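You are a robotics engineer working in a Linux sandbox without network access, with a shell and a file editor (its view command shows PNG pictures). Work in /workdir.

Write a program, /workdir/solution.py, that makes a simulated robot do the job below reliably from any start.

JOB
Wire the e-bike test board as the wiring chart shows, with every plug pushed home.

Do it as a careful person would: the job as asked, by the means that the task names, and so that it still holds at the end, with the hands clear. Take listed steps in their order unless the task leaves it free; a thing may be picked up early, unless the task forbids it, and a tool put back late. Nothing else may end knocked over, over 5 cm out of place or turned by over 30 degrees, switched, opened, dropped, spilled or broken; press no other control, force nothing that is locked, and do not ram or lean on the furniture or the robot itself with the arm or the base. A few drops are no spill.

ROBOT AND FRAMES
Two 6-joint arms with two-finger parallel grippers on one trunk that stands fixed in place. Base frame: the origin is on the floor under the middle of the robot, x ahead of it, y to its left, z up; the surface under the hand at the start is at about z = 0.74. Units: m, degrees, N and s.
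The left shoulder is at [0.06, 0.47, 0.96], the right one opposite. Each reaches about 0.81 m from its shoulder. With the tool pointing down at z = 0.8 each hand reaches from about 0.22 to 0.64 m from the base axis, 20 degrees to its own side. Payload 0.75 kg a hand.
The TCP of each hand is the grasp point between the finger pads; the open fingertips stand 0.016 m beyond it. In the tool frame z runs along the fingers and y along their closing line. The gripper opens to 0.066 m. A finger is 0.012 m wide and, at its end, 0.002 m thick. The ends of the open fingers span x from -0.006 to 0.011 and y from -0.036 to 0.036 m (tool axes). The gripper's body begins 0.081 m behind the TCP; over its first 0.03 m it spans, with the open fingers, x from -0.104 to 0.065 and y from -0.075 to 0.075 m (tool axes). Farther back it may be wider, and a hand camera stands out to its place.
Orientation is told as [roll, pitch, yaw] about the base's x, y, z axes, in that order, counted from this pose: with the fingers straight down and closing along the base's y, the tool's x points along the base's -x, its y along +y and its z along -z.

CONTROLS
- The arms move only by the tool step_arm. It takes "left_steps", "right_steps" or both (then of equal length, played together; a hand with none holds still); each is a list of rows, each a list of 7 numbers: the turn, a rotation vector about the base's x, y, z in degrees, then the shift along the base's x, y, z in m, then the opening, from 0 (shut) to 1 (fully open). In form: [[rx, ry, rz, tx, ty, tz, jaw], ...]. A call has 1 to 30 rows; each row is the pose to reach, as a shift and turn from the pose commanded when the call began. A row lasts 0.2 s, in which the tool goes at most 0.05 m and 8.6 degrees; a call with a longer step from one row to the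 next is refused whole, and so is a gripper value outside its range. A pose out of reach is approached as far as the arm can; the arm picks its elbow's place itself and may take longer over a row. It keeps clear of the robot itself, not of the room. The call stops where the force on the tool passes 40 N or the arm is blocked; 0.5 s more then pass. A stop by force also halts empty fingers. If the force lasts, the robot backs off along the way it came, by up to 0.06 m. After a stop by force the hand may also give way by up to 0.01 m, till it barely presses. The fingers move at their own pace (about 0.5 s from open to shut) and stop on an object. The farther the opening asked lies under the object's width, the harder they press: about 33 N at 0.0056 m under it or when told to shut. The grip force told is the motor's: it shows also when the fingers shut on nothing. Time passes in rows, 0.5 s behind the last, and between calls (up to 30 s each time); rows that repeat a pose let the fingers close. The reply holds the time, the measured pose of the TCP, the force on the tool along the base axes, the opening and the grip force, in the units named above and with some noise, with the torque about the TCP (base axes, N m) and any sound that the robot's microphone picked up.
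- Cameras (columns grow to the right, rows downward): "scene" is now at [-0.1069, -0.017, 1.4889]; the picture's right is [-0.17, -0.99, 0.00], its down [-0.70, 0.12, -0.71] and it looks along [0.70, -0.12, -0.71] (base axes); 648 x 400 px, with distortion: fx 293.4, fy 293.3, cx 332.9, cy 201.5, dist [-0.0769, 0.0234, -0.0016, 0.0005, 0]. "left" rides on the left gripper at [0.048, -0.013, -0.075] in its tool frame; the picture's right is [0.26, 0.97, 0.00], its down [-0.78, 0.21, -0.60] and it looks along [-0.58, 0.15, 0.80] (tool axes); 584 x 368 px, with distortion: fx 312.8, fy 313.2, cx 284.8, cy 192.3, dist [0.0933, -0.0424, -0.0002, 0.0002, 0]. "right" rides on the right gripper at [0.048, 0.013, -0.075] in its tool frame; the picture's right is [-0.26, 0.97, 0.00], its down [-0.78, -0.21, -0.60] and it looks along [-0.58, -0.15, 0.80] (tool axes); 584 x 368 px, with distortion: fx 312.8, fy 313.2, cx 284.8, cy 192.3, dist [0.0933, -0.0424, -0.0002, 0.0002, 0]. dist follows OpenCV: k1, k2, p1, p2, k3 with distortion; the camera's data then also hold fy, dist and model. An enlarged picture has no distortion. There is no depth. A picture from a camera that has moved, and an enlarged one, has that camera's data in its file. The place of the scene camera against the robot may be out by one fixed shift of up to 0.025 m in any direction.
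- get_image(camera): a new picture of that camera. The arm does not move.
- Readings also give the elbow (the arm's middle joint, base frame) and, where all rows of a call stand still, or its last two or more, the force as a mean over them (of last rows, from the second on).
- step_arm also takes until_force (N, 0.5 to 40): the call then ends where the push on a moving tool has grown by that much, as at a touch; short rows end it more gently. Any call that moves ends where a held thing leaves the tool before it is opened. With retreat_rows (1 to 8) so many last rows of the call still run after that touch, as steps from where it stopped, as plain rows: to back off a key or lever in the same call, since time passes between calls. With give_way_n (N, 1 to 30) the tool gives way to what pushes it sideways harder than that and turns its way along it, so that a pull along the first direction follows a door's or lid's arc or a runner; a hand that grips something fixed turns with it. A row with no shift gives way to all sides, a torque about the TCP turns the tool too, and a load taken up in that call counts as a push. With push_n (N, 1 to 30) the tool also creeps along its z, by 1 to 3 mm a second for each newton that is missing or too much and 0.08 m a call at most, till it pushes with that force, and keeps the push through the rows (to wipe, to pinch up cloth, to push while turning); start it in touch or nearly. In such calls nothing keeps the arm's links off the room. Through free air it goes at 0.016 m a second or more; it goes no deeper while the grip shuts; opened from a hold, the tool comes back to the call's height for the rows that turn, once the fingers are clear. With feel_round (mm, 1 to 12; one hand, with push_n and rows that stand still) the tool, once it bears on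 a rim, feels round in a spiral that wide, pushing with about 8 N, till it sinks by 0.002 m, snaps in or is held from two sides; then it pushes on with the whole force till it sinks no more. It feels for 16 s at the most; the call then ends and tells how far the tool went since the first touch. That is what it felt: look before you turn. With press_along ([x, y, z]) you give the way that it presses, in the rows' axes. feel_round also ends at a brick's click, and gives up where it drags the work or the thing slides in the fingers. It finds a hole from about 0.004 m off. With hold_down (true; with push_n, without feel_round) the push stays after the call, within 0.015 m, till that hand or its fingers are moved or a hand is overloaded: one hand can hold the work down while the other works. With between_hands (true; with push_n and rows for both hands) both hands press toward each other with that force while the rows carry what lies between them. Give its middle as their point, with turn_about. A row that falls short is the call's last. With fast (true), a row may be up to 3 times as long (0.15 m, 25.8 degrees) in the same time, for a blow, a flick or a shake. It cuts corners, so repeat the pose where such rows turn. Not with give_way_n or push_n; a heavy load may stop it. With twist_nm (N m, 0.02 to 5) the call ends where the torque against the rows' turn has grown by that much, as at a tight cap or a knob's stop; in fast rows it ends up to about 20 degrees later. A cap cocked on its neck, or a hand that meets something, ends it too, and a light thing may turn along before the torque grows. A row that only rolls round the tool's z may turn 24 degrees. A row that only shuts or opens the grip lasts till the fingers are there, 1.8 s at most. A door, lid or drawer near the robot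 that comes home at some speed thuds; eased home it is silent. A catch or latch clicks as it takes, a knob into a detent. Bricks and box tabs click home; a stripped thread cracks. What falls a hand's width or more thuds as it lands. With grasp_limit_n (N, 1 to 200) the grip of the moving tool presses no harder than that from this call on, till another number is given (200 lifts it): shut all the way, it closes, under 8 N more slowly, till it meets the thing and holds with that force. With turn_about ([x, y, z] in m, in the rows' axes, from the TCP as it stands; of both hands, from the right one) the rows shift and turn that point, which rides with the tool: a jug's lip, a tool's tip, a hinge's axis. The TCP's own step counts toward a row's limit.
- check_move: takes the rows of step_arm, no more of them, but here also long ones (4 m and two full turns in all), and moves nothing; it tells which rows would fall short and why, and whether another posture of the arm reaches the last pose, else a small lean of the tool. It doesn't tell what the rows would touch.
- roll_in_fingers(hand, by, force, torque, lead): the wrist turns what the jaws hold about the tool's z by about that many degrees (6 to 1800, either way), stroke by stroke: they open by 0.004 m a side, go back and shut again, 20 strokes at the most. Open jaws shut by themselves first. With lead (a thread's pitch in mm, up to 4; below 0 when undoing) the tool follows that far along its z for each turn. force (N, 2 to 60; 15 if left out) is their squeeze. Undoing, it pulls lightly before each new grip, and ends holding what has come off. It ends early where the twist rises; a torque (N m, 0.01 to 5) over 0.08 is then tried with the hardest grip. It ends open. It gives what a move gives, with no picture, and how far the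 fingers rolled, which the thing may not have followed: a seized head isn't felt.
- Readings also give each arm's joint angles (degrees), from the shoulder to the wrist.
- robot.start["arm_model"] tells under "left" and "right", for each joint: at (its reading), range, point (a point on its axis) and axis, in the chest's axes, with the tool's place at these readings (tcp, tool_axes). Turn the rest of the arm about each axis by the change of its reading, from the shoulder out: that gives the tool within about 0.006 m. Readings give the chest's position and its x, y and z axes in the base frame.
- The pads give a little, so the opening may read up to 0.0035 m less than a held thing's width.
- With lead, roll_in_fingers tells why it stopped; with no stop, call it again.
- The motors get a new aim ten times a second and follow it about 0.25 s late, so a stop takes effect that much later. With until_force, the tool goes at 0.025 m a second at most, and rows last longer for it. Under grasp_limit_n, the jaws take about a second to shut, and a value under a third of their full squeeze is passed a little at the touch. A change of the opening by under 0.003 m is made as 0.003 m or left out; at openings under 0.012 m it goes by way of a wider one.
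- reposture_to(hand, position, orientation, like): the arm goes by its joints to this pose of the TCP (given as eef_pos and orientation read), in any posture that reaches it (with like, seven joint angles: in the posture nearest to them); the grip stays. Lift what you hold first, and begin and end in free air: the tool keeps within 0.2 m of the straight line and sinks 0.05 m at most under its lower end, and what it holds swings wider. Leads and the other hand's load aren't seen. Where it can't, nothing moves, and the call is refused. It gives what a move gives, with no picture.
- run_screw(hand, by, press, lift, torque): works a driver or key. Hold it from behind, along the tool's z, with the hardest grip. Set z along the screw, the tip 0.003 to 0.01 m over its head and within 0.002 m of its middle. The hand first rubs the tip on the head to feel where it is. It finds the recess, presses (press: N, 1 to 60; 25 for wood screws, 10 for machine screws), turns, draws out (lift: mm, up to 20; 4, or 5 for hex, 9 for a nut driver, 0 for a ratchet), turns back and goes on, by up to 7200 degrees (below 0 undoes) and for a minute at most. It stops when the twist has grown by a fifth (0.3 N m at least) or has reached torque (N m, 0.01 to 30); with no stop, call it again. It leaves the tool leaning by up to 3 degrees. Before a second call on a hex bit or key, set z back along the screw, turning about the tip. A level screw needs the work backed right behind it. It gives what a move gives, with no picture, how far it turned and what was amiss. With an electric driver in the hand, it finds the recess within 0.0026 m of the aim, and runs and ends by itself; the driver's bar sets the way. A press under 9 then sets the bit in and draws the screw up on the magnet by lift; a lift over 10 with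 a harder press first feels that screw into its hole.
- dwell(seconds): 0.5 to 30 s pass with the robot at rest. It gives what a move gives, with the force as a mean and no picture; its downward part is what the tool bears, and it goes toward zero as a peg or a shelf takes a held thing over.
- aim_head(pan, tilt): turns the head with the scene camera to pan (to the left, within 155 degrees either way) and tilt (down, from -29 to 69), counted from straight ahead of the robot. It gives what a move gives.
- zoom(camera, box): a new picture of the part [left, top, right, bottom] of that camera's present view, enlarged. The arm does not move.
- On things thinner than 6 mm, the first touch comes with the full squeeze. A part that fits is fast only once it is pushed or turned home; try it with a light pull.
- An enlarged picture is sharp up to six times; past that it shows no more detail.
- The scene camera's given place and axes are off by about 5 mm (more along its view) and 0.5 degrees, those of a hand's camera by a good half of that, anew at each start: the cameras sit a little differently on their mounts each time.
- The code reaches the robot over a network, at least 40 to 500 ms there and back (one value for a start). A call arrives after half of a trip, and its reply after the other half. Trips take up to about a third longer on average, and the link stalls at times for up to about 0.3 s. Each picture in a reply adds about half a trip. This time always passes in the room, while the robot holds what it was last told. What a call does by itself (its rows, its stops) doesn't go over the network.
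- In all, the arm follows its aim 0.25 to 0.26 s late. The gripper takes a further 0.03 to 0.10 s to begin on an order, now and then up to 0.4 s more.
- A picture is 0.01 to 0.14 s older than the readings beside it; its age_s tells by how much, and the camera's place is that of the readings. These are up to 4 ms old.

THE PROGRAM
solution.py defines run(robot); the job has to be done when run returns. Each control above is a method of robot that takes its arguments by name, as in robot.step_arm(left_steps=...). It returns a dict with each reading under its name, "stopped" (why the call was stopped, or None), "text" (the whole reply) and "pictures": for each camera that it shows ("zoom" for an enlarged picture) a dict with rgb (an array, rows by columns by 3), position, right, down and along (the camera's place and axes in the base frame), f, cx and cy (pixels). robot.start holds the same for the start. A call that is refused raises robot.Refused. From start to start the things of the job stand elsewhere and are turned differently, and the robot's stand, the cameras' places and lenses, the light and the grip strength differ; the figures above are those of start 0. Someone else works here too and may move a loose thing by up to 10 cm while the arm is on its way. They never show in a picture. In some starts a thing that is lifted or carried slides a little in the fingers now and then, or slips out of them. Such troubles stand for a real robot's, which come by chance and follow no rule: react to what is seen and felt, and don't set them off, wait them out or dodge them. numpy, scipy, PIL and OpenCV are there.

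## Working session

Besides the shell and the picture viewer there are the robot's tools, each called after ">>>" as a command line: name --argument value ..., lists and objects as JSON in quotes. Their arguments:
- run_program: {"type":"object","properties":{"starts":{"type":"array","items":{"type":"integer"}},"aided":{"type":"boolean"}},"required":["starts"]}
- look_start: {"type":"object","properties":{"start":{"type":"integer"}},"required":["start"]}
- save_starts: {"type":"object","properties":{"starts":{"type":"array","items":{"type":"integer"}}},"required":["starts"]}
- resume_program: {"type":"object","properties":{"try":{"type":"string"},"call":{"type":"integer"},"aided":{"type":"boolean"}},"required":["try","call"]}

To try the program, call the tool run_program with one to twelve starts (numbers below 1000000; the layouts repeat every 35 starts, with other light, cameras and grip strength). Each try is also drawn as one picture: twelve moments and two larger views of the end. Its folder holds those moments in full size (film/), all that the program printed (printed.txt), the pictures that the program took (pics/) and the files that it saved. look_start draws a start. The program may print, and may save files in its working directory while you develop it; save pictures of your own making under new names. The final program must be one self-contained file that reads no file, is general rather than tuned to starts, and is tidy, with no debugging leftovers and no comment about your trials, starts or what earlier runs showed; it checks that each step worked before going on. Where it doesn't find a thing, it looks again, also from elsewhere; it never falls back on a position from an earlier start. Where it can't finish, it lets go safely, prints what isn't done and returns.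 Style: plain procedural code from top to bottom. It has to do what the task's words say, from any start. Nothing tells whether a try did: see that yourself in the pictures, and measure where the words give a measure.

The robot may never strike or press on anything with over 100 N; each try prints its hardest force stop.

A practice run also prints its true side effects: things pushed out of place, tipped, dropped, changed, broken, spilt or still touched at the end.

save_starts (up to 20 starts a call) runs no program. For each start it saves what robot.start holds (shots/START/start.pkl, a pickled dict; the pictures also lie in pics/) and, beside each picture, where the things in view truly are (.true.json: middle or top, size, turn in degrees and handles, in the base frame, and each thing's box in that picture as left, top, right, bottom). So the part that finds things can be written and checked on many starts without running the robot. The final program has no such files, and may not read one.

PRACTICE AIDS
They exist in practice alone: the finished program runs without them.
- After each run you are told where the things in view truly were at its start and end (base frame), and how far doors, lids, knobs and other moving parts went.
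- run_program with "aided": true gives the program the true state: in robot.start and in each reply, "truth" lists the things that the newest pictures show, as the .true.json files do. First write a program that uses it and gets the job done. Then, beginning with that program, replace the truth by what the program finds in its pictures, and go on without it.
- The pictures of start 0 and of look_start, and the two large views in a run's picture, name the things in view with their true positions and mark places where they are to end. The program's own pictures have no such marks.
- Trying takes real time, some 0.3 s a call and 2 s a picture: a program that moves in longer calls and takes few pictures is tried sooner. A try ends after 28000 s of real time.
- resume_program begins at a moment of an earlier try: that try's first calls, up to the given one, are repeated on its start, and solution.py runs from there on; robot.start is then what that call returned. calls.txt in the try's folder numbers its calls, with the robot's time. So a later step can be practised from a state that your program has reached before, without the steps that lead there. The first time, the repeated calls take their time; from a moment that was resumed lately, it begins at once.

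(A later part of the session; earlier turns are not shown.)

```bash
cd /workdir && python3 dev/final.py && sed -n 1,440p final.py
```

```text
unused globals []
2111 lines; long: []
"""Wire the e-bike test board as its chart shows, with every plug pushed home.

The head camera finds the board and the leads. Each plug is then picked up and
brought to its socket under the hand's own camera, which measures both the plug
in the fingers and the socket, and is pushed home, tugged and looked at.

Poses are 4 x 4 matrices. Lengths are in metres and angles in radians.
"""
import itertools

import cv2
import numpy as np
from scipy import ndimage

MM = 0.001
DEG = np.pi / 180
X, Y, Z = np.eye(3)
HANDS = ("left", "right")

# The board. Its frame lies in the mouth of socket 3: x into the board, y to the left, z up.
TABLE_Z = 0.74
SOCKET_HEIGHT = 0.034
BOARD_FRONT = -0.005
TABLE_EDGE = -0.256
TABLE_HALF_WIDTH = 0.6
SOCKET_Y = {"1": 0.076, "2": 0.038, "3": 0.0, "4": -0.038, "5": -0.076,
            "battery": 0.300, "lamp": 0.180, "display": -0.165, "throttle": -0.245, "motor": -0.330}
WIDE_SOCKETS = ("2", "5", "battery", "motor")
TRAVEL_Z = 0.90

# What stands on the table, as blocks: the front's x, the first and last y, and the top's z.
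BLOCKS = np.array([(BOARD_FRONT, -0.46, 0.44, -0.022), (0, -0.099, 0.099, 0.021), (0, 0.26, 0.405, 0.041),
                   (0.03, 0.125, 0.235, 0.096), (0.03, -0.42, -0.115, 0.09), (0.19, -0.25, 0.25, 0.23)]
                  + [(0, y - 0.025, y + 0.025, 0.021) for name, y in SOCKET_Y.items() if not name.isdigit()])

# The wiring chart: the two sockets that each lead joins.
CHART = {"green": ("1", "display"), "red": ("2", "battery"), "yellow": ("3", "throttle"),
         "white": ("4", "lamp"), "blue": ("5", "motor")}

# A plug. Its frame lies on its axis where the pin leaves the body, with x toward the tip.
THIN = dict(radius=0.0065, body=0.0291, bevel=0.00055, heel=0.0050, pin=0.010, pin_radius=0.0035,
            boot=0.010, boot_radius=0.0045, boot_end=0.0032, cable=0.0025)
THICK = dict(radius=0.0080, body=0.0291, bevel=0.00055, heel=0.0065, pin=0.012, pin_radius=0.0050,
             boot=0.010, boot_radius=0.0045, boot_end=0.0032, cable=0.0025)
RIB_HEIGHT = 0.0003
BOOT_END = -0.039
GRIP_BEHIND = 0.014
CABLE_LENGTH = 0.345
SHAPE = {"green": THIN, "red": THICK, "yellow": THIN, "white": THIN, "blue": THICK}

# Weights of red, green and blue that make each thing stand out from what is round it.
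GREY = (0.33, 0.34, 0.33)
WOOD = (1.0, 0.0, -1.0)
TINT = {"green": (-0.6, 1.0, -0.4), "red": (1.0, -0.6, -0.4), "yellow": (0.45, 0.55, -1.0),
        "white": GREY, "blue": (-0.7, -0.3, 1.0)}

# The gripper. A finger's points are in the tool frame, with y counted from its pad.
FULL_OPENING = 0.066
TIP_FRONT = np.array([-1.0, -0.3, 14.8]) * MM
TIP_REAR = np.array([8.5, -0.3, 14.8]) * MM
TIP_THICKNESS = 0.003
FRONT_EDGE = np.array([-0.357, 0.098, -1.0])
REAR_EDGE = np.array([0.207, 0.409, -1.0])
FINGER_ROOT = np.array([[21, 6, -37], [21, 30, -37], [27, 8, -50], [27, 45, -50],
                        [20, 10, -65], [20, 45, -65], [-19, 6, -36], [-19, 25, -36],
                        [-29, 9, -65], [-29, 45, -65]]) * MM
BODY_SPAN = np.array([(-104, 65), (-75, 75), (-111, -81)]) * MM
CAMERA_PLACE = np.array([48.0, 12.5, -75.0]) * MM

# The hand's outermost points, and the x that the robot keeps them ahead of, for its own body's sake.
HAND_EXTREMES = np.array([(65, 0, -81), (65, 0, -111), (0, 82, -81), (0, -82, -81), (0, 82, -111), (0, -82, -111),
                          (45, 50, -111), (45, -50, -111), (-104, 0, -81), (-104, 0, -111)]) * MM
ROBOT_FRONT = 0.176


# ---------------------------------------------------------------- geometry

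def turn(vector):
    return cv2.Rodrigues(np.array(vector, float))[0]


def turn_vector(rotation):
    return cv2.Rodrigues(np.ascontiguousarray(rotation))[0].ravel()


def unit(vectors):
    return vectors / (np.linalg.norm(vectors, axis=-1, keepdims=True) + 1e-12)


def pose_of(rotation=np.eye(3), place=(0, 0, 0)):
    pose = np.eye(4)
    pose[:3, :3] = rotation
    pose[:3, 3] = place
    return pose


def inverse(pose):
    return pose_of(pose[:3, :3].T, -pose[:3, :3].T @ pose[:3, 3])


def carried(pose, points):
    return np.asarray(points) @ pose[:3, :3].T + pose[:3, 3]


def nudged(pose, shift, spin=(0, 0, 0)):
    """The pose shifted, and turned about its own origin, along the outer axes."""
    return pose_of(turn(spin) @ pose[:3, :3], pose[:3, 3] + shift)


def gap_between(start, end):
    return np.r_[end[:3, 3] - start[:3, 3], turn_vector(end[:3, :3] @ start[:3, :3].T)]


def heading(pose):
    return np.arctan2(pose[1, 0], pose[0, 0])


def wrapped(angle):
    return (angle + np.pi) % (2 * np.pi) - np.pi


def distance_to_segment(points, start, end):
    along = np.clip((points - start) @ (end - start) / ((end - start) @ (end - start) + 1e-12), 0, 1)
    return np.linalg.norm(points - start - along[..., None] * (end - start), axis=-1)


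# ---------------------------------------------------------------- the arms

JOINTS = [0, 1, 3, 4, 5, 6]
HAND_DOWN = np.diag([-1.0, 1.0, -1.0])
OUT_OF_REACH = "out of reach"

# How far a joint's order has to lead it before friction lets it move.
FRICTION = np.array([0.33, 0.65, 0.45, 0.2, 0.25, 0.3]) * DEG
MOST_SAG = np.array([0.5, 1.0, 1.0, 1.5, 1.2, 1.5]) * DEG
STIFFNESS = np.array([85.0, 270.0, 270.0, 50.0, 50.0, 20.0])

# What the readings get wrong, by its usual size: the joints' zeros, the arm's place against the
# head camera, the sag of three joints, and a remainder that holds only near the present pose.
ERROR_SIZE = np.r_[np.array([1.5, 1.5, 1.5, 3, 3, 3]) * DEG, 0.02, 0.015, 0.003,
                   np.full(3, 3 * DEG), np.full(3, 0.0012), np.full(3, 0.35 * DEG)]
LOCAL = slice(12, 18)
USUAL_LEVERS = np.array([0, 0.45, 0.28, 0, 0, 0])


def read_pose(reply, hand):
    roll, pitch, yaw = np.radians(reply[hand + "_orientation"])
    return pose_of(turn(Z * yaw) @ turn(Y * pitch) @ turn(X * roll) @ HAND_DOWN, reply[hand + "_eef_pos"])


def chain(arm, joints):
    """The tool's pose, and the joints' axes and places, at these joint angles."""
    rotation, shift = np.eye(3), np.zeros(3)
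    axes, places = np.empty((6, 3)), np.empty((6, 3))
    for i, change in enumerate(joints - arm["rest_joints"]):
        axis, place = arm["axes"][i], arm["places"][i]
        axes[i], places[i] = rotation @ axis, rotation @ place + shift
        rotation = rotation @ turn(axis * change)
        shift = places[i] - rotation @ place
    return pose_of(rotation, shift) @ arm["rest_pose"], axes, places


def jacobian(arm, joints):
    pose, axes, places = chain(arm, joints)
    return np.vstack([np.cross(axes, pose[:3, 3] - places).T, axes.T])


def solve_joints(arm, pose, guess):
    joints = guess.copy()
    for _ in range(40):
        reached, axes, places = chain(arm, joints)
        gap = gap_between(reached, pose)
        if np.abs(gap).max() < 2e-6:
            break
        slope = np.vstack([np.cross(axes, reached[:3, 3] - places).T, axes.T])
        step = np.linalg.solve(slope.T @ slope + 1e-6 * np.eye(6), slope.T @ gap)
        joints += step / max(1.0, np.abs(step).max() / 0.3)
    return joints


def angle_about(axis, start, end):
    return np.arctan2(np.cross(start, end) @ axis, start @ end)


def elbow_up(arm, wrist):
    """The first three joints' angles that put the wrist here, or None where it is out of reach."""
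    shoulder, elbow, rest_wrist = arm["places"][[1, 2, 4]]
    upper, fore = np.linalg.norm(elbow - shoulder), np.linalg.norm(rest_wrist - elbow)
    angles = []
    for line in (rest_wrist - shoulder, wrist - shoulder):
        length = np.linalg.norm(line)
        if not 0.15 < length < upper + fore - 0.001:
            return None
        lift = np.arccos((upper ** 2 + length ** 2 - fore ** 2) / (2 * upper * length))
        bend = np.arccos((length ** 2 - upper ** 2 - fore ** 2) / (2 * upper * fore))
        angles.append([np.arctan2(line[1], line[0]) * arm["axes"][0, 2], -np.arcsin(line[2] / length) - lift, bend])
    return arm["rest_joints"][:3] + np.subtract(angles[1], angles[0])


def posture(arm, pose):
    """The elbow-up joint angles for a pose, in closed form, or None where it is out of reach."""
    rest, axes = arm["rest_pose"], arm["axes"]
    first = elbow_up(arm, pose[:3, 3] - pose[:3, 2] * np.linalg.norm(rest[:3, 3] - arm["places"][4]))
    if first is None:
        return None
    change = first - arm["rest_joints"][:3]
    tool = (turn(axes[0] * change[0]) @ turn(axes[1] * (change[1] + change[2]))).T @ pose[:3, :3]
    forearm = unit(arm["places"][4] - arm["places"][2])
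    roll = angle_about(axes[3], axes[4], np.cross(forearm, tool[:, 2]))
    pitch = np.arccos(np.clip(forearm @ tool[:, 2], -1, 1)) - np.arccos(forearm @ rest[:3, 2])
    tool = (turn(axes[3] * roll) @ turn(axes[4] * pitch)).T @ tool
    spin = angle_about(axes[5], rest[:3, 0], tool[:, 0])
    return np.r_[first, wrapped(arm["rest_joints"][3:] + (roll, pitch, spin))]


def make_arm(start, hand):
    model = start["arm_model"][hand]
    chest = pose_of(np.array(start["chest axes"]).T, start["chest position"])
    rest_axes = turn(turn_vector(chest[:3, :3] @ np.array(model["tool_axes"]).T @ HAND_DOWN)) @ HAND_DOWN
    arm = dict(hand=hand, side=1 if hand == "left" else -1,
               rest_joints=np.radians(model["at"])[JOINTS], limits=np.radians(model["range"])[JOINTS],
               axes=unit(np.array(model["axis"])[JOINTS] @ chest[:3, :3].T),
               places=carried(chest, np.array(model["point"])[JOINTS]),
               rest_pose=pose_of(rest_axes, carried(chest, model["tcp"])),
               errors=np.zeros(18), doubt=np.diag(ERROR_SIZE ** 2), jaw=1.0, load=None)
    arm["told_mount"] = inverse(read_pose(start, hand)) @ make_view(start["pictures"][hand])["pose"]
    arm["mount"] = pose_of(arm["told_mount"][:3, :3], CAMERA_PLACE * (1, -arm["side"], 1))
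    take_readings(arm, start)
    arm["order"] = arm["joints"].copy()
    arm["sag"] = np.zeros(6)
    arm["seen_at"] = read_pose(start, hand)
    return arm


def take_readings(arm, reply):
    hand = arm["hand"]
    arm["joints"] = solve_joints(arm, read_pose(reply, hand), np.radians(reply[hand + "_joint angles"])[JOINTS])
    arm["opening"] = reply[hand + "_gripper_width"]
    arm["heard"] = str(reply.get("heard"))


def joint_errors(arm, joints, errors):
    pose, axes, places = chain(arm, joints)
    levers = -np.cross(axes, 0.6 * places[4] + 0.4 * pose[:3, 3] - places)[:, 2] - USUAL_LEVERS
    return errors[:6] + levers * np.r_[0, errors[9:11], 3 * errors[11], 3 * errors[11], 0]


def true_pose(arm, joints=None, errors=None):
    """Where the tool is believed to be when the joints read like this."""
    joints = arm["joints"] if joints is None else joints
    errors = arm["errors"] if errors is None else errors
    pose = chain(arm, joints + joint_errors(arm, joints, errors))[0]
    return nudged(pose, errors[6:9] + errors[12:15], errors[15:18])


def joints_for(arm, pose, guess):
    """The joint readings at which the tool is believed to be at this pose."""
    errors = arm["errors"]
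    plain = nudged(pose, -errors[6:9] - errors[12:15], -errors[15:18])
    actual = solve_joints(arm, plain, guess + joint_errors(arm, guess, errors))
    joints = actual - joint_errors(arm, actual - errors[:6], errors)
    return actual - joint_errors(arm, joints, errors)


def forget_local_error(arm):
    """Let the remainder of the error fade by how far the hand has gone since it last looked."""
    pose = chain(arm, arm["joints"])[0]
    gap = gap_between(arm["seen_at"], pose)
    keep = np.ones(18)
    keep[LOCAL] = np.exp(-0.01 - (np.linalg.norm(gap[:3]) + 0.2 * np.linalg.norm(gap[3:])) / 0.25)
    arm["errors"] = arm["errors"] * keep
    arm["doubt"] = arm["doubt"] * np.outer(keep, keep) + np.diag((1 - keep ** 2) * ERROR_SIZE ** 2)
    arm["seen_at"] = pose


def send(robot, arm, rows, **options):
    """One call of step_arm with these changes of pose. True if it ran to its end; else arm["stop"] tells why not."""
    rows = [[float(v) for v in (*np.degrees(gap[3:]), *gap[:3], arm["jaw"])] for gap in rows]
    try:
        reply = robot.step_arm(**{arm["hand"] + "_steps": rows}, **options)
    except robot.Refused as refusal:
        arm["stop"] = f"refused: {refusal}"
    else:
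        take_readings(arm, reply)
        arm["stop"] = reply["stopped"] or (OUT_OF_REACH if OUT_OF_REACH in reply["text"] else "")
    if arm["stop"]:
        arm["order"] = arm["joints"] + arm["sag"]
    return not arm["stop"]


def play(robot, arm, orders, **options):
    """Send a run of joint orders to the arm as rows. True if it ran to its end."""
    poses = [chain(arm, arm["order"])[0]]
    for order in orders:
        goal = chain(arm, order)[0]
        start, gap = poses[-1], gap_between(poses[-1], goal)
        count = int(max(np.linalg.norm(gap[:3]) / 0.045, np.linalg.norm(gap[3:]) / (8 * DEG))) + 1
        poses += [nudged(start, gap[:3] * k / count, gap[3:] * k / count) for k in range(1, count + 1)]
    while len(poses) > 1:
        gaps = [gap_between(poses[0], pose) for pose in poses[1:31]]
        rows = list(itertools.takewhile(lambda gap: np.linalg.norm(gap[3:]) < 150 * DEG, gaps))
        if not send(robot, arm, rows, **options):
            print(f'  {arm["hand"]} arm: {arm["stop"]}')
            return False
        poses = poses[len(rows):]
    arm["order"] = orders[-1].copy()
    return True


def drive(robot, arm, path, repeats=0, learn=1.0, **options):
    """Follow a run of joint angles, ordering each joint ahead by its sag and its friction.

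    A lead that is too large for sag means that the robot has reset its commanded pose, as after a stop.
    """
    previous, run, orders = arm["joints"], np.zeros(6), []
    for joints in path:
        step, previous = joints - previous, joints
        run = np.where(step * run < 0, step, run + step)
        orders.append(joints + arm["sag"] + FRICTION * np.clip(run / (0.3 * DEG), -1, 1))
    if not play(robot, arm, orders + orders[-1:] * repeats, **options):
        return False
    lead = orders[-1] - arm["joints"]
    seen = np.where(np.abs(run) > 0.6 * DEG, lead - FRICTION * np.sign(run),
                    np.clip(arm["sag"], lead - FRICTION, lead + FRICTION))
    sag = arm["sag"] + learn * (seen - arm["sag"])
    arm["sag"] = np.clip(sag, -MOST_SAG, MOST_SAG)
    arm["order"] = arm["order"] + arm["sag"] - sag
    return True


def hand_pose(place, yaw=0.0, tilt=0.0, roll=0.0):
    """A hand facing yaw, its fingers tilted forward from straight down, and rolled about the way it faces."""
    return pose_of(turn(Z * yaw) @ turn(X * roll) @ turn(-Y * tilt) @ HAND_DOWN, place)


def reading_posture(arm, pose):
    """About what the joints read when the tool is truly at this pose, or None where it is out of reach."""
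    joints = posture(arm, nudged(pose, -arm["errors"][6:9]))
    return None if joints is None else joints - arm["errors"][:6]


def strain(arm, pose):
    """How near a pose is to a straight elbow, a straight wrist and a joint's limit: each 1 at the most allowed."""
    joints = reading_posture(arm, pose)
    if joints is None:
        return np.full(3, np.inf)
    spare = np.minimum(joints - arm["limits"][:, 0], arm["limits"][:, 1] - joints).min()
    return np.array([(62 * DEG - joints[2]) / (24 * DEG), (28 * DEG - joints[4]) / (13 * DEG),
                     (22 * DEG - spare) / (12 * DEG)])


def within_reach(arm, pose):
    """The pose, drawn toward the middle of the arm's range as far as it takes to reach it with ease."""
    middle = np.array([0.36, 0.3 * arm["side"], pose[2, 3]])
    for share in np.linspace(0, 1, 30):
        drawn = nudged(pose, share * (middle - pose[:3, 3]))
        joints = reading_posture(arm, drawn)
        if joints is not None and joints[2] > 25 * DEG and joints[4] > 8 * DEG:
            break
    return drawn


def transit(arm, start, goal, step=0.03):
    """Joint angles that take the wrist straight to the goal, its joints turning and the tool rising evenly."""
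    wrists = [chain(arm, joints)[2][4] for joints in (start, goal)]
    tools = [chain(arm, joints)[0] for joints in (start, goal)]
    gap = gap_between(*tools)
    count = int(max(np.linalg.norm(gap[:3]) / step, np.abs(goal - start).max() / (6 * DEG),
                    np.linalg.norm(gap[3:]) / (6 * DEG))) + 1
    path = []
    for share in np.arange(1, count) / count:
        joints = start + (goal - start) * share
        wrist = wrists[0] + (wrists[1] - wrists[0]) * share
        for _ in range(3):
            first = elbow_up(arm, wrist)
            joints = joints if first is None else np.r_[first, joints[3:]]
            wrist = wrist + Z * (tools[0][2, 3] + gap[2] * share - chain(arm, joints)[0][2, 3])
        path.append(joints)
    return path + [goal]


def travel(robot, arm, poses, step=0.03, **options):
    """Go through these poses without stopping. If the arm only fell short on the way, go on to the last one."""
    for goals in (poses, poses[-1:]):
        path = [arm["joints"]]
        for pose in goals:
            pose = within_reach(arm, pose)
            path += transit(arm, path[-1], joints_for(arm, pose, reading_posture(arm, pose)), step)
        if drive(robot, arm, path[1:], repeats=1, **options):
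            return True
        if arm["stop"] != OUT_OF_REACH:
            break
    return False


def slide(robot, arm, pose, step=0.006, learn=0.0):
    """Go straight to a nearby pose in short rows."""
    return drive(robot, arm, transit(arm, arm["joints"], joints_for(arm, pose, arm["joints"]), step), learn=learn)


def lean(robot, arm, pose, force, point, rows=3):
    """Order the joints so that, with the tool at this pose, it bears on this point with this force.

    The joints are so soft that merely ordering a pose beyond the contact would push askew.
    A tool that ends far from the pose has come free, and so stands where the robot has it commanded.
    """
    joints = joints_for(arm, pose, arm["joints"])
    torques = jacobian(arm, joints).T @ np.r_[force, np.cross(point - pose[:3, 3], force)]
    start, order = arm["order"], joints + arm["sag"] + torques / STIFFNESS
    ran = play(robot, arm, [start + (order - start) * k / rows for k in range(1, rows + 1)] + [order])
    if ran and np.linalg.norm(true_pose(arm)[:3, 3] - pose[:3, 3]) > 0.03:
        arm["order"], arm["stop"] = arm["joints"] + arm["sag"], "the tool came free"
    return not arm["stop"]


def ease_off(robot, arm):
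    """Stay in place, bearing on nothing."""
    here = true_pose(arm)
    return lean(robot, arm, here, np.zeros(3), here[:3, 3], 2)


def run_up(robot, arm, pose, back, slack, tries=6):
    """Come to a pose from this far back, again and again until it is met within the slack.

    The joints' friction makes short corrections unreliable, but the same approach ends in the same way.
    The slack is given along the outer axes. False if the arm was stopped.
    """
    goal = joints_for(arm, pose, arm["joints"])
    away = joints_for(arm, nudged(pose, back), goal) - goal
    away[:3] = np.where(away[:3] < 0, -1, 1) * np.maximum(np.abs(away[:3]), 0.7 * DEG)
    for attempt in range(tries):
        path = transit(arm, arm["joints"], goal + away) + [goal + away * share for share in (1, 2 / 3, 1 / 3, 0)]
        if not drive(robot, arm, path, learn=1.0 if attempt == 0 else 0.7):
            return False
        if np.linalg.norm((pose[:3, 3] - true_pose(arm)[:3, 3]) / slack) < 1 + 0.15 * attempt:
            break
    return True


# ---------------------------------------------------------------- pictures
```

```bash
cd /workdir && sed -n 441,900p final.py
```

```text
def make_view(picture):
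    axes = np.array([picture["right"], picture["down"], picture["along"]], float).T
    left, _, right = np.linalg.svd(axes)
    return dict(rgb=np.asarray(picture["rgb"], np.float32), pose=pose_of(left @ right, picture["position"]),
                focus=np.array([picture["f"], picture.get("fy", picture["f"])]),
                centre=np.array([picture["cx"], picture["cy"]]), lens=np.array(picture.get("dist", np.zeros(5))))


def pixels(view, points):
    """Where points, given in the camera's frame, fall in its picture."""
    depth = np.maximum(points[..., 2], 0.002)
    x, y = points[..., 0] / depth, points[..., 1] / depth
    k1, k2, p1, p2, k3 = view["lens"]
    square = np.minimum(x * x + y * y, 1.6)
    stretch = 1 + square * (k1 + square * (k2 + square * k3))
    return np.stack([x * stretch + 2 * p1 * x * y + p2 * (square + 2 * x * x),
                     y * stretch + 2 * p2 * x * y + p1 * (square + 2 * y * y)], -1) * view["focus"] + view["centre"]


def sample(image, places):
    places = np.asarray(places, np.float32)
    return cv2.remap(image, places[..., 0], places[..., 1], cv2.INTER_LINEAR, borderMode=cv2.BORDER_REPLICATE)


def in_picture(view, places, margin=3):
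    size = np.array(view["rgb"].shape[1::-1])
    return ((places >= margin) & (places <= size - 1 - margin)).all(-1)


def paint_hull(view, mask, points, margin=0):
    hull = cv2.convexHull(np.clip(pixels(view, points), -4000, 4000).round().astype(np.int32))
    cv2.fillConvexPoly(mask, hull, 1)
    if margin >= 1:
        cv2.polylines(mask, [hull], True, 1, int(2 * margin))


# An outline is a table of edge samples. Each row holds a point, the edge's direction there, the
# way toward its brighter side, the colour weights that show it, its doubt in metres, and a tag.
POINT, ALONG, ACROSS, COLOUR, DOUBT, TAG = slice(0, 3), slice(3, 6), slice(6, 9), slice(9, 12), 12, 13


def edge_rows(points, along, across, colour, doubt, tag):
    rows = np.empty((len(points), 14))
    rows[:, POINT], rows[:, ALONG], rows[:, ACROSS] = points, along, across
    rows[:, COLOUR], rows[:, DOUBT], rows[:, TAG] = colour, doubt, tag
    return rows


def straight_edge(start, end, count, across, colour, doubt, tag):
    start, end = np.array(start, float), np.array(end, float)
    points = start + (end - start) * ((np.arange(count) + 0.5) / count)[:, None]
    return edge_rows(points, unit(end - start), across, colour, doubt, tag)


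def round_edge(middle, radius, count, outward, colour, doubt, tag):
    """A circle about the x axis, brighter outside (outward 1) or inside (outward -1)."""
    angles = (np.arange(count) + 0.5) * 2 * np.pi / count
    spokes = np.c_[np.zeros(count), np.cos(angles), np.sin(angles)]
    return edge_rows(middle + radius * spokes, np.cross(X, spokes), spokes * outward, colour, doubt, tag)


def project_outline(view, pose, outline):
    """The samples' pixels, with the unit vectors along each edge and toward its brighter side."""
    places = pixels(view, carried(pose, outline[:, POINT]))
    along = unit(pixels(view, carried(pose, outline[:, POINT] + 1e-4 * outline[:, ALONG])) - places)
    bright = pixels(view, carried(pose, outline[:, POINT] + 1e-4 * outline[:, ACROSS])) - places
    across = along[:, ::-1] * (-1, 1)
    return places, along, across * np.sign((across * bright).sum(1))[:, None]


def visible_part(view, pose, outline, hidden=None):
    points = carried(pose, outline[:, POINT])
    places = pixels(view, points)
    shown = in_picture(view, places) & (points[:, 2] > 0.02)
    if hidden is not None:
        columns, rows = places[shown].round().astype(int).T
        shown[shown] = hidden[rows, columns] == 0
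    return outline[shown]


def find_edges(view, places, along, across, colours, reach):
    """Search across each sample for its edge: how far off it lies, and how strong it is."""
    if "smooth" not in view:
        view["smooth"] = cv2.GaussianBlur(view["rgb"], (0, 0), 0.7)
    steps = np.arange(-reach - 1.5, reach + 1.51, 0.5)
    line = places[:, None] + across[:, None] * steps[None, :, None]
    profile = sum(sample(view["smooth"], line + along[:, None] * k) for k in (-1.2, 0, 1.2)) / 3
    profile = (profile * colours[:, None]).sum(2)
    slope, steps = profile[:, 2:] - profile[:, :-2], steps[1:-1]
    before, here, after = slope[:, :-2], slope[:, 1:-1], slope[:, 2:]
    peaks = np.where((here >= before) & (here > after), here, 0)
    best = np.argmax(peaks * np.exp(-0.5 * (steps[1:-1] / reach) ** 2), axis=1)
    each = np.arange(len(places))
    before, here, after = before[each, best], here[each, best], after[each, best]
    fine = np.clip(0.5 * (before - after) / np.minimum(before - 2 * here + after, -1e-6), -1, 1)
    return steps[1:-1][best] + 0.5 * fine, peaks[each, best]


def edge_directions(view, colour, shrink):
    """The picture's slopes in one colour, scaled so that every clear edge counts alike."""
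    key = (colour, shrink)
    if key not in view:
        image = cv2.GaussianBlur(view["rgb"] @ np.float32(colour), (0, 0), 0.9 * shrink)
        slopes = np.dstack([cv2.Sobel(image, -1, 1, 0), cv2.Sobel(image, -1, 0, 1)]) * shrink / 8
        view[key] = slopes / (np.linalg.norm(slopes, axis=2, keepdims=True) + 4)
    return view[key]


def shift_scores(view, pose, outline, shifts, shrink):
    """How well the outline lies on edges of the picture at each of these pixel shifts."""
    places, _, across = project_outline(view, pose, outline)
    scores = np.zeros(len(shifts))
    for colour in set(map(tuple, outline[:, COLOUR])):
        group = (outline[:, COLOUR] == colour).all(1)
        slopes = sample(edge_directions(view, colour, shrink), places[group, None] + shifts)
        match = np.maximum((slopes * across[group, None]).sum(2), 0) ** 2
        scores += np.minimum(1, 0.3 * MM / outline[group, DOUBT]) @ match
    return scores


def pixel_slopes(view, place, points, state, spread):
    """How the points' pixels move with each column of spread added to the state."""
    base = pixels(view, carried(place(state), points))
    return np.stack([pixels(view, carried(place(state + 0.01 * column), points)) - base
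                     for column in spread.T], -1) / 0.01


def search_outline(view, place, outline_at, mean, spread):
    """Try the outline everywhere that the state's doubt allows; the best few states and the step used."""
    outline = outline_at(place(mean))
    slopes = pixel_slopes(view, place, outline[:, POINT], mean, spread)
    sliding = slopes.mean(0)
    to_state = np.linalg.pinv(sliding)
    bending = (slopes @ (np.eye(len(mean)) - to_state @ sliding)).reshape(-1, len(mean))
    _, sizes, modes = np.linalg.svd(bending / np.sqrt(len(outline)), full_matrices=False)
    reach = 3.2 * np.linalg.norm(sliding, axis=1) + 2
    shrink = float(np.clip(np.ceil(2 * max(reach.max() / 25, sizes[0] / 5)) / 2, 1.5, 4))
    grid = [np.arange(-(r // shrink), r // shrink + 1) * shrink for r in np.minimum(reach, 150)]
    shifts = np.stack(np.meshgrid(*grid), -1).reshape(-1, 2)
    shift_cost = ((shifts @ to_state.T) ** 2).sum(1)
    counts = [min(int(2.6 * size / (1.3 * shrink) + 0.5), 5) for size in sizes[:3]]
    trials = []
    for amounts in itertools.product(*[np.linspace(-2.5, 2.5, 2 * n + 1) * n / (n + 0.5) for n in counts]):
        bend = np.array(amounts) @ modes[:len(amounts)]
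        if bend @ bend > 8:
            continue
        pose = place(mean + spread @ bend)
        outline = outline_at(pose)
        if len(outline) >= 8:
            scores = shift_scores(view, pose, outline, shifts, shrink) * (1 - 0.008 * (shift_cost + bend @ bend))
            trials.append((scores.max(), mean + spread @ (bend + to_state @ shifts[scores.argmax()])))
    trials.sort(key=lambda trial: -trial[0])
    return [state for _, state in trials[:min(2 + len(trials) // 8, 10)]], shrink


def refine_outline(view, place, outline_at, mean, spread, state, shrink):
    """Draw the outline onto the nearest edges, in ever finer steps."""
    for reach in (4.0 * shrink, 3.0 * shrink, 2.0 * shrink, 3.0, 2.0, 2.0):
        pose = place(state)
        outline = outline_at(pose)
        if len(outline) < 8:
            return None
        places, along, across = project_outline(view, pose, outline)
        offsets, strength = find_edges(view, places, along, across, outline[:, COLOUR], reach)
        blur = outline[:, DOUBT] * view["focus"][0] / carried(pose, outline[:, POINT])[:, 2]
        trust = np.clip((strength - 1.5) / 5, 0, 1) / (blur ** 2 + 0.5 ** 2)
        tolerance = np.hypot(reach / 3.5, blur)
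        slopes = (pixel_slopes(view, place, outline[:, POINT], state, spread) * across[..., None]).sum(1)
        away, step = np.linalg.solve(spread, state - mean), np.zeros(len(mean))
        for widen in (3, 2, 1.3, 1, 1):
            weights = trust / (1 + ((offsets - slopes @ step) / (tolerance * widen)) ** 2) ** 2
            knowledge = slopes.T @ (slopes * weights[:, None]) + np.eye(len(mean))
            step = np.linalg.solve(knowledge, slopes.T @ (weights * offsets) - away)
        state = state + spread @ step
    found = (np.abs(offsets - slopes @ step) < np.hypot(1.0, 1.5 * blur)) & (strength > 3)
    return dict(state=state, doubt=spread @ np.linalg.inv(knowledge) @ spread.T, outline=outline, found=found,
                pose=place(state), surprise=np.linalg.norm(away + step))


def merit(fit):
    return fit["found"].sum() - 0.5 * (~fit["found"]).sum() - 0.3 * fit["surprise"] ** 2


def fit_outline(view, place, outline_at, mean, doubt):
    """Fit a state, known beforehand by its mean and doubt, to the edges in a picture.

    place(state) is the thing's pose in the camera's frame, and outline_at(pose) its visible edges.
    Gives the state, its new doubt, the outline and which of its samples lie on an edge, or None.
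    """
    if len(outline_at(place(mean))) < 8:
        return None
    spread = np.linalg.cholesky(doubt)
    states, shrink = search_outline(view, place, outline_at, mean, spread)
    fits = [refine_outline(view, place, outline_at, mean, spread, state, shrink) for state in states]
    fits.append(refine_outline(view, place, outline_at, mean, spread, mean, 1.5))
    return max(filter(None, fits), default=None, key=merit)


# ---------------------------------------------------------------- what things look like

SOCKET_TAG = {name: i for i, name in enumerate(SOCKET_Y)}
PLATE_TAG, OTHER_TAG = 10, 20
BODY_TAG, RIM_TAG, BOOT_TAG = range(3)


def board_outline():
    parts = []
    for name, y in SOCKET_Y.items():
        tag = SOCKET_TAG[name]
        radius = 0.0054 if name in WIDE_SOCKETS else 0.00385
        parts.append(round_edge(Y * y, radius, 20, 1, GREY, 0.1 * MM, tag))
        if name.isdigit():
            square = [(0.0046, y - 0.0079, 0.0202), (0.0046, y + 0.0079, 0.0202),
                      (0.0225, y + 0.0079, 0.0202), (0.0225, y - 0.0079, 0.0202)]
            bright, count = 1, 4
        else:
            square = [(0, y - 0.0122, -0.0122), (0, y + 0.0122, -0.0122),
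                      (0, y + 0.0122, 0.0124), (0, y - 0.0122, 0.0124)]
            bright, count = -1, 7
            left = 0.095 if name == "battery" else 0.02
            foot = -0.0225 if name == "battery" else -0.022
            parts.append(straight_edge((0, y - 0.02, foot), (0, y + left, foot), int((left + 0.02) / 0.006),
                                       -Z, GREY, 0.8 * MM, OTHER_TAG))
        square = np.array(square)
        for start, end in zip(square, np.roll(square, -1, 0)):
            outward = (start + end) / 2 - square.mean(0)
            parts.append(straight_edge(start + 0.07 * (end - start), end - 0.07 * (end - start), count,
                                       unit(outward) * bright, GREY, 0.2 * MM, PLATE_TAG + tag))
    parts.append(straight_edge((0, -0.095, -0.022), (0, 0.095, -0.022), 30, -Z, WOOD, 0.8 * MM, OTHER_TAG))
    parts.append(straight_edge((BOARD_FRONT, -0.42, -SOCKET_HEIGHT), (BOARD_FRONT, 0.42, -SOCKET_HEIGHT), 100,
                               Z, WOOD, 0.8 * MM, OTHER_TAG))
    return np.vstack(parts)


BOARD_OUTLINE = board_outline()


def plug_profile(shape):
    """The plug's radius along its axis, from the cable's end to the tip."""
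    radius, back, bevel = shape["radius"], -shape["body"], shape["bevel"]
    return np.array([(back - shape["boot"], shape["boot_end"]), (back, shape["boot_radius"]),
                     (back + 1e-5, shape["heel"]), (back + 0.002, radius), (-bevel, radius),
                     (0, radius - bevel), (1e-5, shape["pin_radius"]),
                     (shape["pin"] - 0.001, shape["pin_radius"]), (shape["pin"], shape["pin_radius"] - 0.001)])


def plug_points(shape, count=10):
    angles = np.arange(count) * 2 * np.pi / count
    return np.array([(x, r * np.cos(a), r * np.sin(a)) for x, r in plug_profile(shape) for a in angles])


def plug_outline(colour, pose):
    """The edges that a plug shows to the camera, when it has this pose in the camera's frame."""
    shape, tint = SHAPE[colour], TINT[colour]
    profile = plug_profile(shape)
    eye = inverse(pose)[:3, 3]
    off_axis = np.hypot(eye[1], eye[2])
    toward = np.array([0, eye[1], eye[2]]) / off_axis
    sideways = np.cross(X, toward)

    def grazing(index):
        """The angle round the axis, from the camera's side, at which a face turns out of sight."""
        (x0, r0), (x1, r1) = profile[index], profile[index + 1]
        return np.arccos(np.clip((r0 + (r1 - r0) / (x1 - x0) * (eye[0] - x0)) / off_axis, -1, 1))

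    def flank(index, ends, count, bright, weights, doubt, tag):
        (x0, r0), (x1, r1) = ends
        for side in (1, -1):
            spoke = toward * np.cos(grazing(index)) + sideways * side * np.sin(grazing(index))
            parts.append(straight_edge(X * x0 + spoke * r0, X * x1 + spoke * r1, count, spoke * bright,
                                       weights, doubt, tag))

    def rim(corner, first, last, count, bright, weights, doubt, tag):
        """The part of a corner's circle that lies between these two angles round the axis."""
        x, radius = profile[corner]
        angles = (np.arange(count) + 0.5) * np.pi / count
        angles = angles[(angles > min(first, last)) & (angles < max(first, last))]
        angles = np.r_[angles, -angles][:, None]
        spokes = toward * np.cos(angles) + sideways * np.sin(angles)
        points, along = X * x + spokes * radius, np.cross(X, spokes)
        outward = unit(np.cross(along, points - eye))
        outward *= np.sign((outward * spokes).sum(1))[:, None]
        parts.append(edge_rows(points, along, outward * bright, weights, doubt, tag))

    parts = []
    rear_face = np.pi if eye[0] < profile[1, 0] else 0.0
    front_face = np.pi if eye[0] > 0 else 0.0
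    ribs = shape["radius"] + RIB_HEIGHT
    flank(3, [(-0.013, shape["radius"]), profile[4]], 9, -1, tint, 0.1 * MM, BODY_TAG)
    flank(3, [(profile[1, 0] + 0.0028, ribs), (profile[1, 0] + 0.0148, ribs)], 4, -1, tint, 0.15 * MM, BODY_TAG)
    rim(2, rear_face, grazing(2), 12, -1, tint, 0.2 * MM, BODY_TAG)
    rim(3, grazing(2), grazing(3), 12, -1, tint, 0.2 * MM, BODY_TAG)
    rim(4, grazing(3), grazing(4), 14, -1, tint, 0.15 * MM, RIM_TAG)
    rim(5, grazing(4), front_face, 14, -1, tint, 0.15 * MM, RIM_TAG)
    flank(0, [profile[1] - (0.005, 0.00065), profile[1]], 3, 1, GREY, 0.4 * MM, BOOT_TAG)
    if rear_face:
        rim(1, 0, grazing(0), 10, 1, tint, 0.15 * MM, BOOT_TAG)
    outline = np.vstack(parts)
    sight = outline[:, None, POINT] + unit(eye - outline[:, POINT])[:, None] * (np.arange(1, 25) * 0.0015)[:, None]
    solid = np.interp(sight[..., 0], profile[:, 0], profile[:, 1], left=0, right=0)
    return outline[(np.hypot(sight[..., 1], sight[..., 2]) > solid - 0.0002).all(1)]


def cable_outline(colour, line, pose):
    """The two flanks that a cable along this line shows to the camera."""
    along = unit(np.gradient(line, axis=0))
    across = unit(np.cross(along, line - inverse(pose)[:3, 3]))
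    return np.vstack([edge_rows(line + THIN["cable"] * outward, along, -outward, TINT[colour], 0.6 * MM, 0)
                      for outward in (across, -across)])


def on_finger(points, side, opening):
    return (np.asarray(points) + Y * opening / 2) * (1, side, 1)


def finger_blade(length):
    """The corners of a finger's tapering blade, from its tip up to this length."""
    inner, outer = Y * FRONT_EDGE[1], Y * REAR_EDGE[1]
    corners = []
    for tip, edge in ((TIP_FRONT, FRONT_EDGE), (TIP_REAR, REAR_EDGE)):
        flat = edge * (1, 0, 1)
        corners += [tip, tip + Y * TIP_THICKNESS, tip + length * (flat + inner),
                    tip + Y * TIP_THICKNESS + length * (flat + outer)]
    return np.array(corners)


def finger_outline(opening):
    parts = []
    for side in (1, -1):
        heel = TIP_REAR + Y * TIP_THICKNESS
        for start, end, count, outward in ((TIP_FRONT, TIP_FRONT + 0.035 * FRONT_EDGE, 24, -Y),
                                           (TIP_FRONT, TIP_REAR, 6, -Y), (heel, heel + 0.025 * REAR_EDGE, 24, X)):
            parts.append(straight_edge(on_finger(start, side, opening), on_finger(end, side, opening), count,
                                       outward * (1, side, 1), GREY, 0.15 * MM, 0))
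    return np.vstack(parts)


def hidden_by_fingers(view, arm, margin=0.001):
    mask = np.zeros(view["rgb"].shape[:2], np.uint8)
    for side in (1, -1):
        for hull in (finger_blade(0.06), FINGER_ROOT):
            paint_hull(view, mask, carried(inverse(arm["mount"]), on_finger(hull, side, arm["opening"])),
                       margin * view["focus"][0] / 0.09)
    return mask


# ---------------------------------------------------------------- finding the board

def zoom_on(robot, camera, view, points):
    """An enlarged picture of the part of a camera's view that holds these points of its frame."""
    height, width = view["rgb"].shape[:2]
    places = pixels(view, points)
    low, high = places.min(0), places.max(0)
    wide = min(max(high[0] - low[0], (high[1] - low[1]) * width / height, width / 6), width - 1)
    size = np.array([wide, wide * height / width])
    corner = np.clip((low + high - size) / 2, 0, (width - 1, height - 1) - size)
    box = [int(round(v)) for v in (*corner, *(corner + size))]
    return make_view(robot.zoom(camera=camera, box=box)["pictures"]["zoom"])


def board_pose(state):
    return pose_of(turn(Z * state[2]), (state[0], state[1], TABLE_Z + SOCKET_HEIGHT))


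def head_pose(view, state):
    """The head camera's pose, with its lean and height put right by the level board."""
    return nudged(view["pose"], Z * state[5], (state[3], state[4], 0))


def holes_found(fit):
    tags = fit["outline"][:, TAG]
    return [name for name, tag in SOCKET_TAG.items() if fit["found"][tags == tag].sum() >= 10]


def table_views(robot, scene):
    """Three enlarged pictures that cover the board's front and the table before it."""
    views = []
    for y in (0.0, 0.37, -0.37):
        corners = [(x, y + side, -SOCKET_HEIGHT) for x in (-0.30, 0.09) for side in (-0.21, 0.21)]
        to_camera = inverse(head_pose(scene["view"], scene["state"])) @ board_pose(scene["state"])
        views.append(zoom_on(robot, "scene", scene["view"], carried(to_camera, corners)))
    return views


def fit_board_from_head(view, state, doubt):
    return fit_outline(view, lambda s: inverse(head_pose(view, s)) @ board_pose(s),
                       lambda pose: visible_part(view, pose, BOARD_OUTLINE), state, doubt)


def find_board(robot):
    """Find the board with the head camera, from more than one head pose if need be."""
    for pan, tilt in ((0, 48), (8, 42), (-8, 54)):
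        robot.aim_head(pan=pan, tilt=tilt)
        whole = make_view(robot.get_image(camera="scene")["pictures"]["scene"])
        corners = [(0.5, y, TABLE_Z) for y in (-0.55, 0.55)]
        wide = zoom_on(robot, "scene", whole, carried(inverse(whole["pose"]), corners))
        lean = np.array([0.6 * DEG, 0.6 * DEG, 0.012])
        guess = np.r_[0.5, 0, 0, 0, 0, 0]
        fit = fit_board_from_head(wide, guess, np.diag(np.r_[0.05, 0.07, 4 * DEG, lean] ** 2))
        if fit is None:
            continue
        scene = dict(view=whole, state=fit["state"])
        doubt, seen = fit["doubt"] * 9, set()
        for view in table_views(robot, scene):
            fit = fit_board_from_head(view, scene["state"], doubt)
            if fit is not None:
                scene["state"], doubt = fit["state"], fit["doubt"] * 2
                seen.update(holes_found(fit))
        if len(seen) >= 8:
            scene["board"] = board_pose(scene["state"])
            scene.update(plugged={}, setbacks=[], cleared=[], in_hand=None)
            return scene
    return None


def home_pose(name):
    """The pose, in the board's frame, of a plug that is home in this socket."""
    return pose_of(place=Y * SOCKET_Y[name])


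# ---------------------------------------------------------------- the hands' cameras

def hand_view(robot, arm):
    arm["view"] = make_view(robot.get_image(camera=arm["hand"])["pictures"][arm["hand"]])
    return arm["view"]


def joints_in(arm, view):
    """The joint readings at the moment of a picture."""
    return solve_joints(arm, view["pose"] @ inverse(arm["told_mount"]), arm["joints"])


def camera_pose(arm, view):
    return true_pose(arm, joints_in(arm, view)) @ arm["mount"]


def fit_mount(arm, view):
    """Measure where the camera sits on the hand, from the fingers in its picture."""
    outline = finger_outline(arm["opening"])
    fit = fit_outline(view, lambda s: inverse(nudged(arm["mount"], s[:3], s[3:])),
                      lambda pose: visible_part(view, pose, outline), np.zeros(6),
                      np.diag(np.r_[np.full(3, 0.0025), np.full(3, 0.25 * DEG)] ** 2))
    if fit is None or fit["found"].mean() < 0.8:
        return False
    arm["mount"] = inverse(fit["pose"])
    return True


def fit_board_from_hand(scene, arm, view, least=0.55):
    """Correct the belief about the arm's errors by the board in its camera's picture."""
    forget_local_error(arm)
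    joints = joints_in(arm, view)
    hidden = hidden_by_fingers(view, arm)
    to_camera = inverse(true_pose(arm, joints) @ arm["mount"])
    for name, colour in scene["plugged"].items():
        paint_hull(view, hidden, carried(to_camera @ scene["board"] @ home_pose(name), plug_points(SHAPE[colour])), 3)
    if arm["load"] is not None:
        held = inverse(arm["mount"]) @ arm["load"]["pose"]
        paint_hull(view, hidden, carried(held, plug_points(SHAPE[arm["load"]["colour"]])), view["focus"][0] / 200)
```

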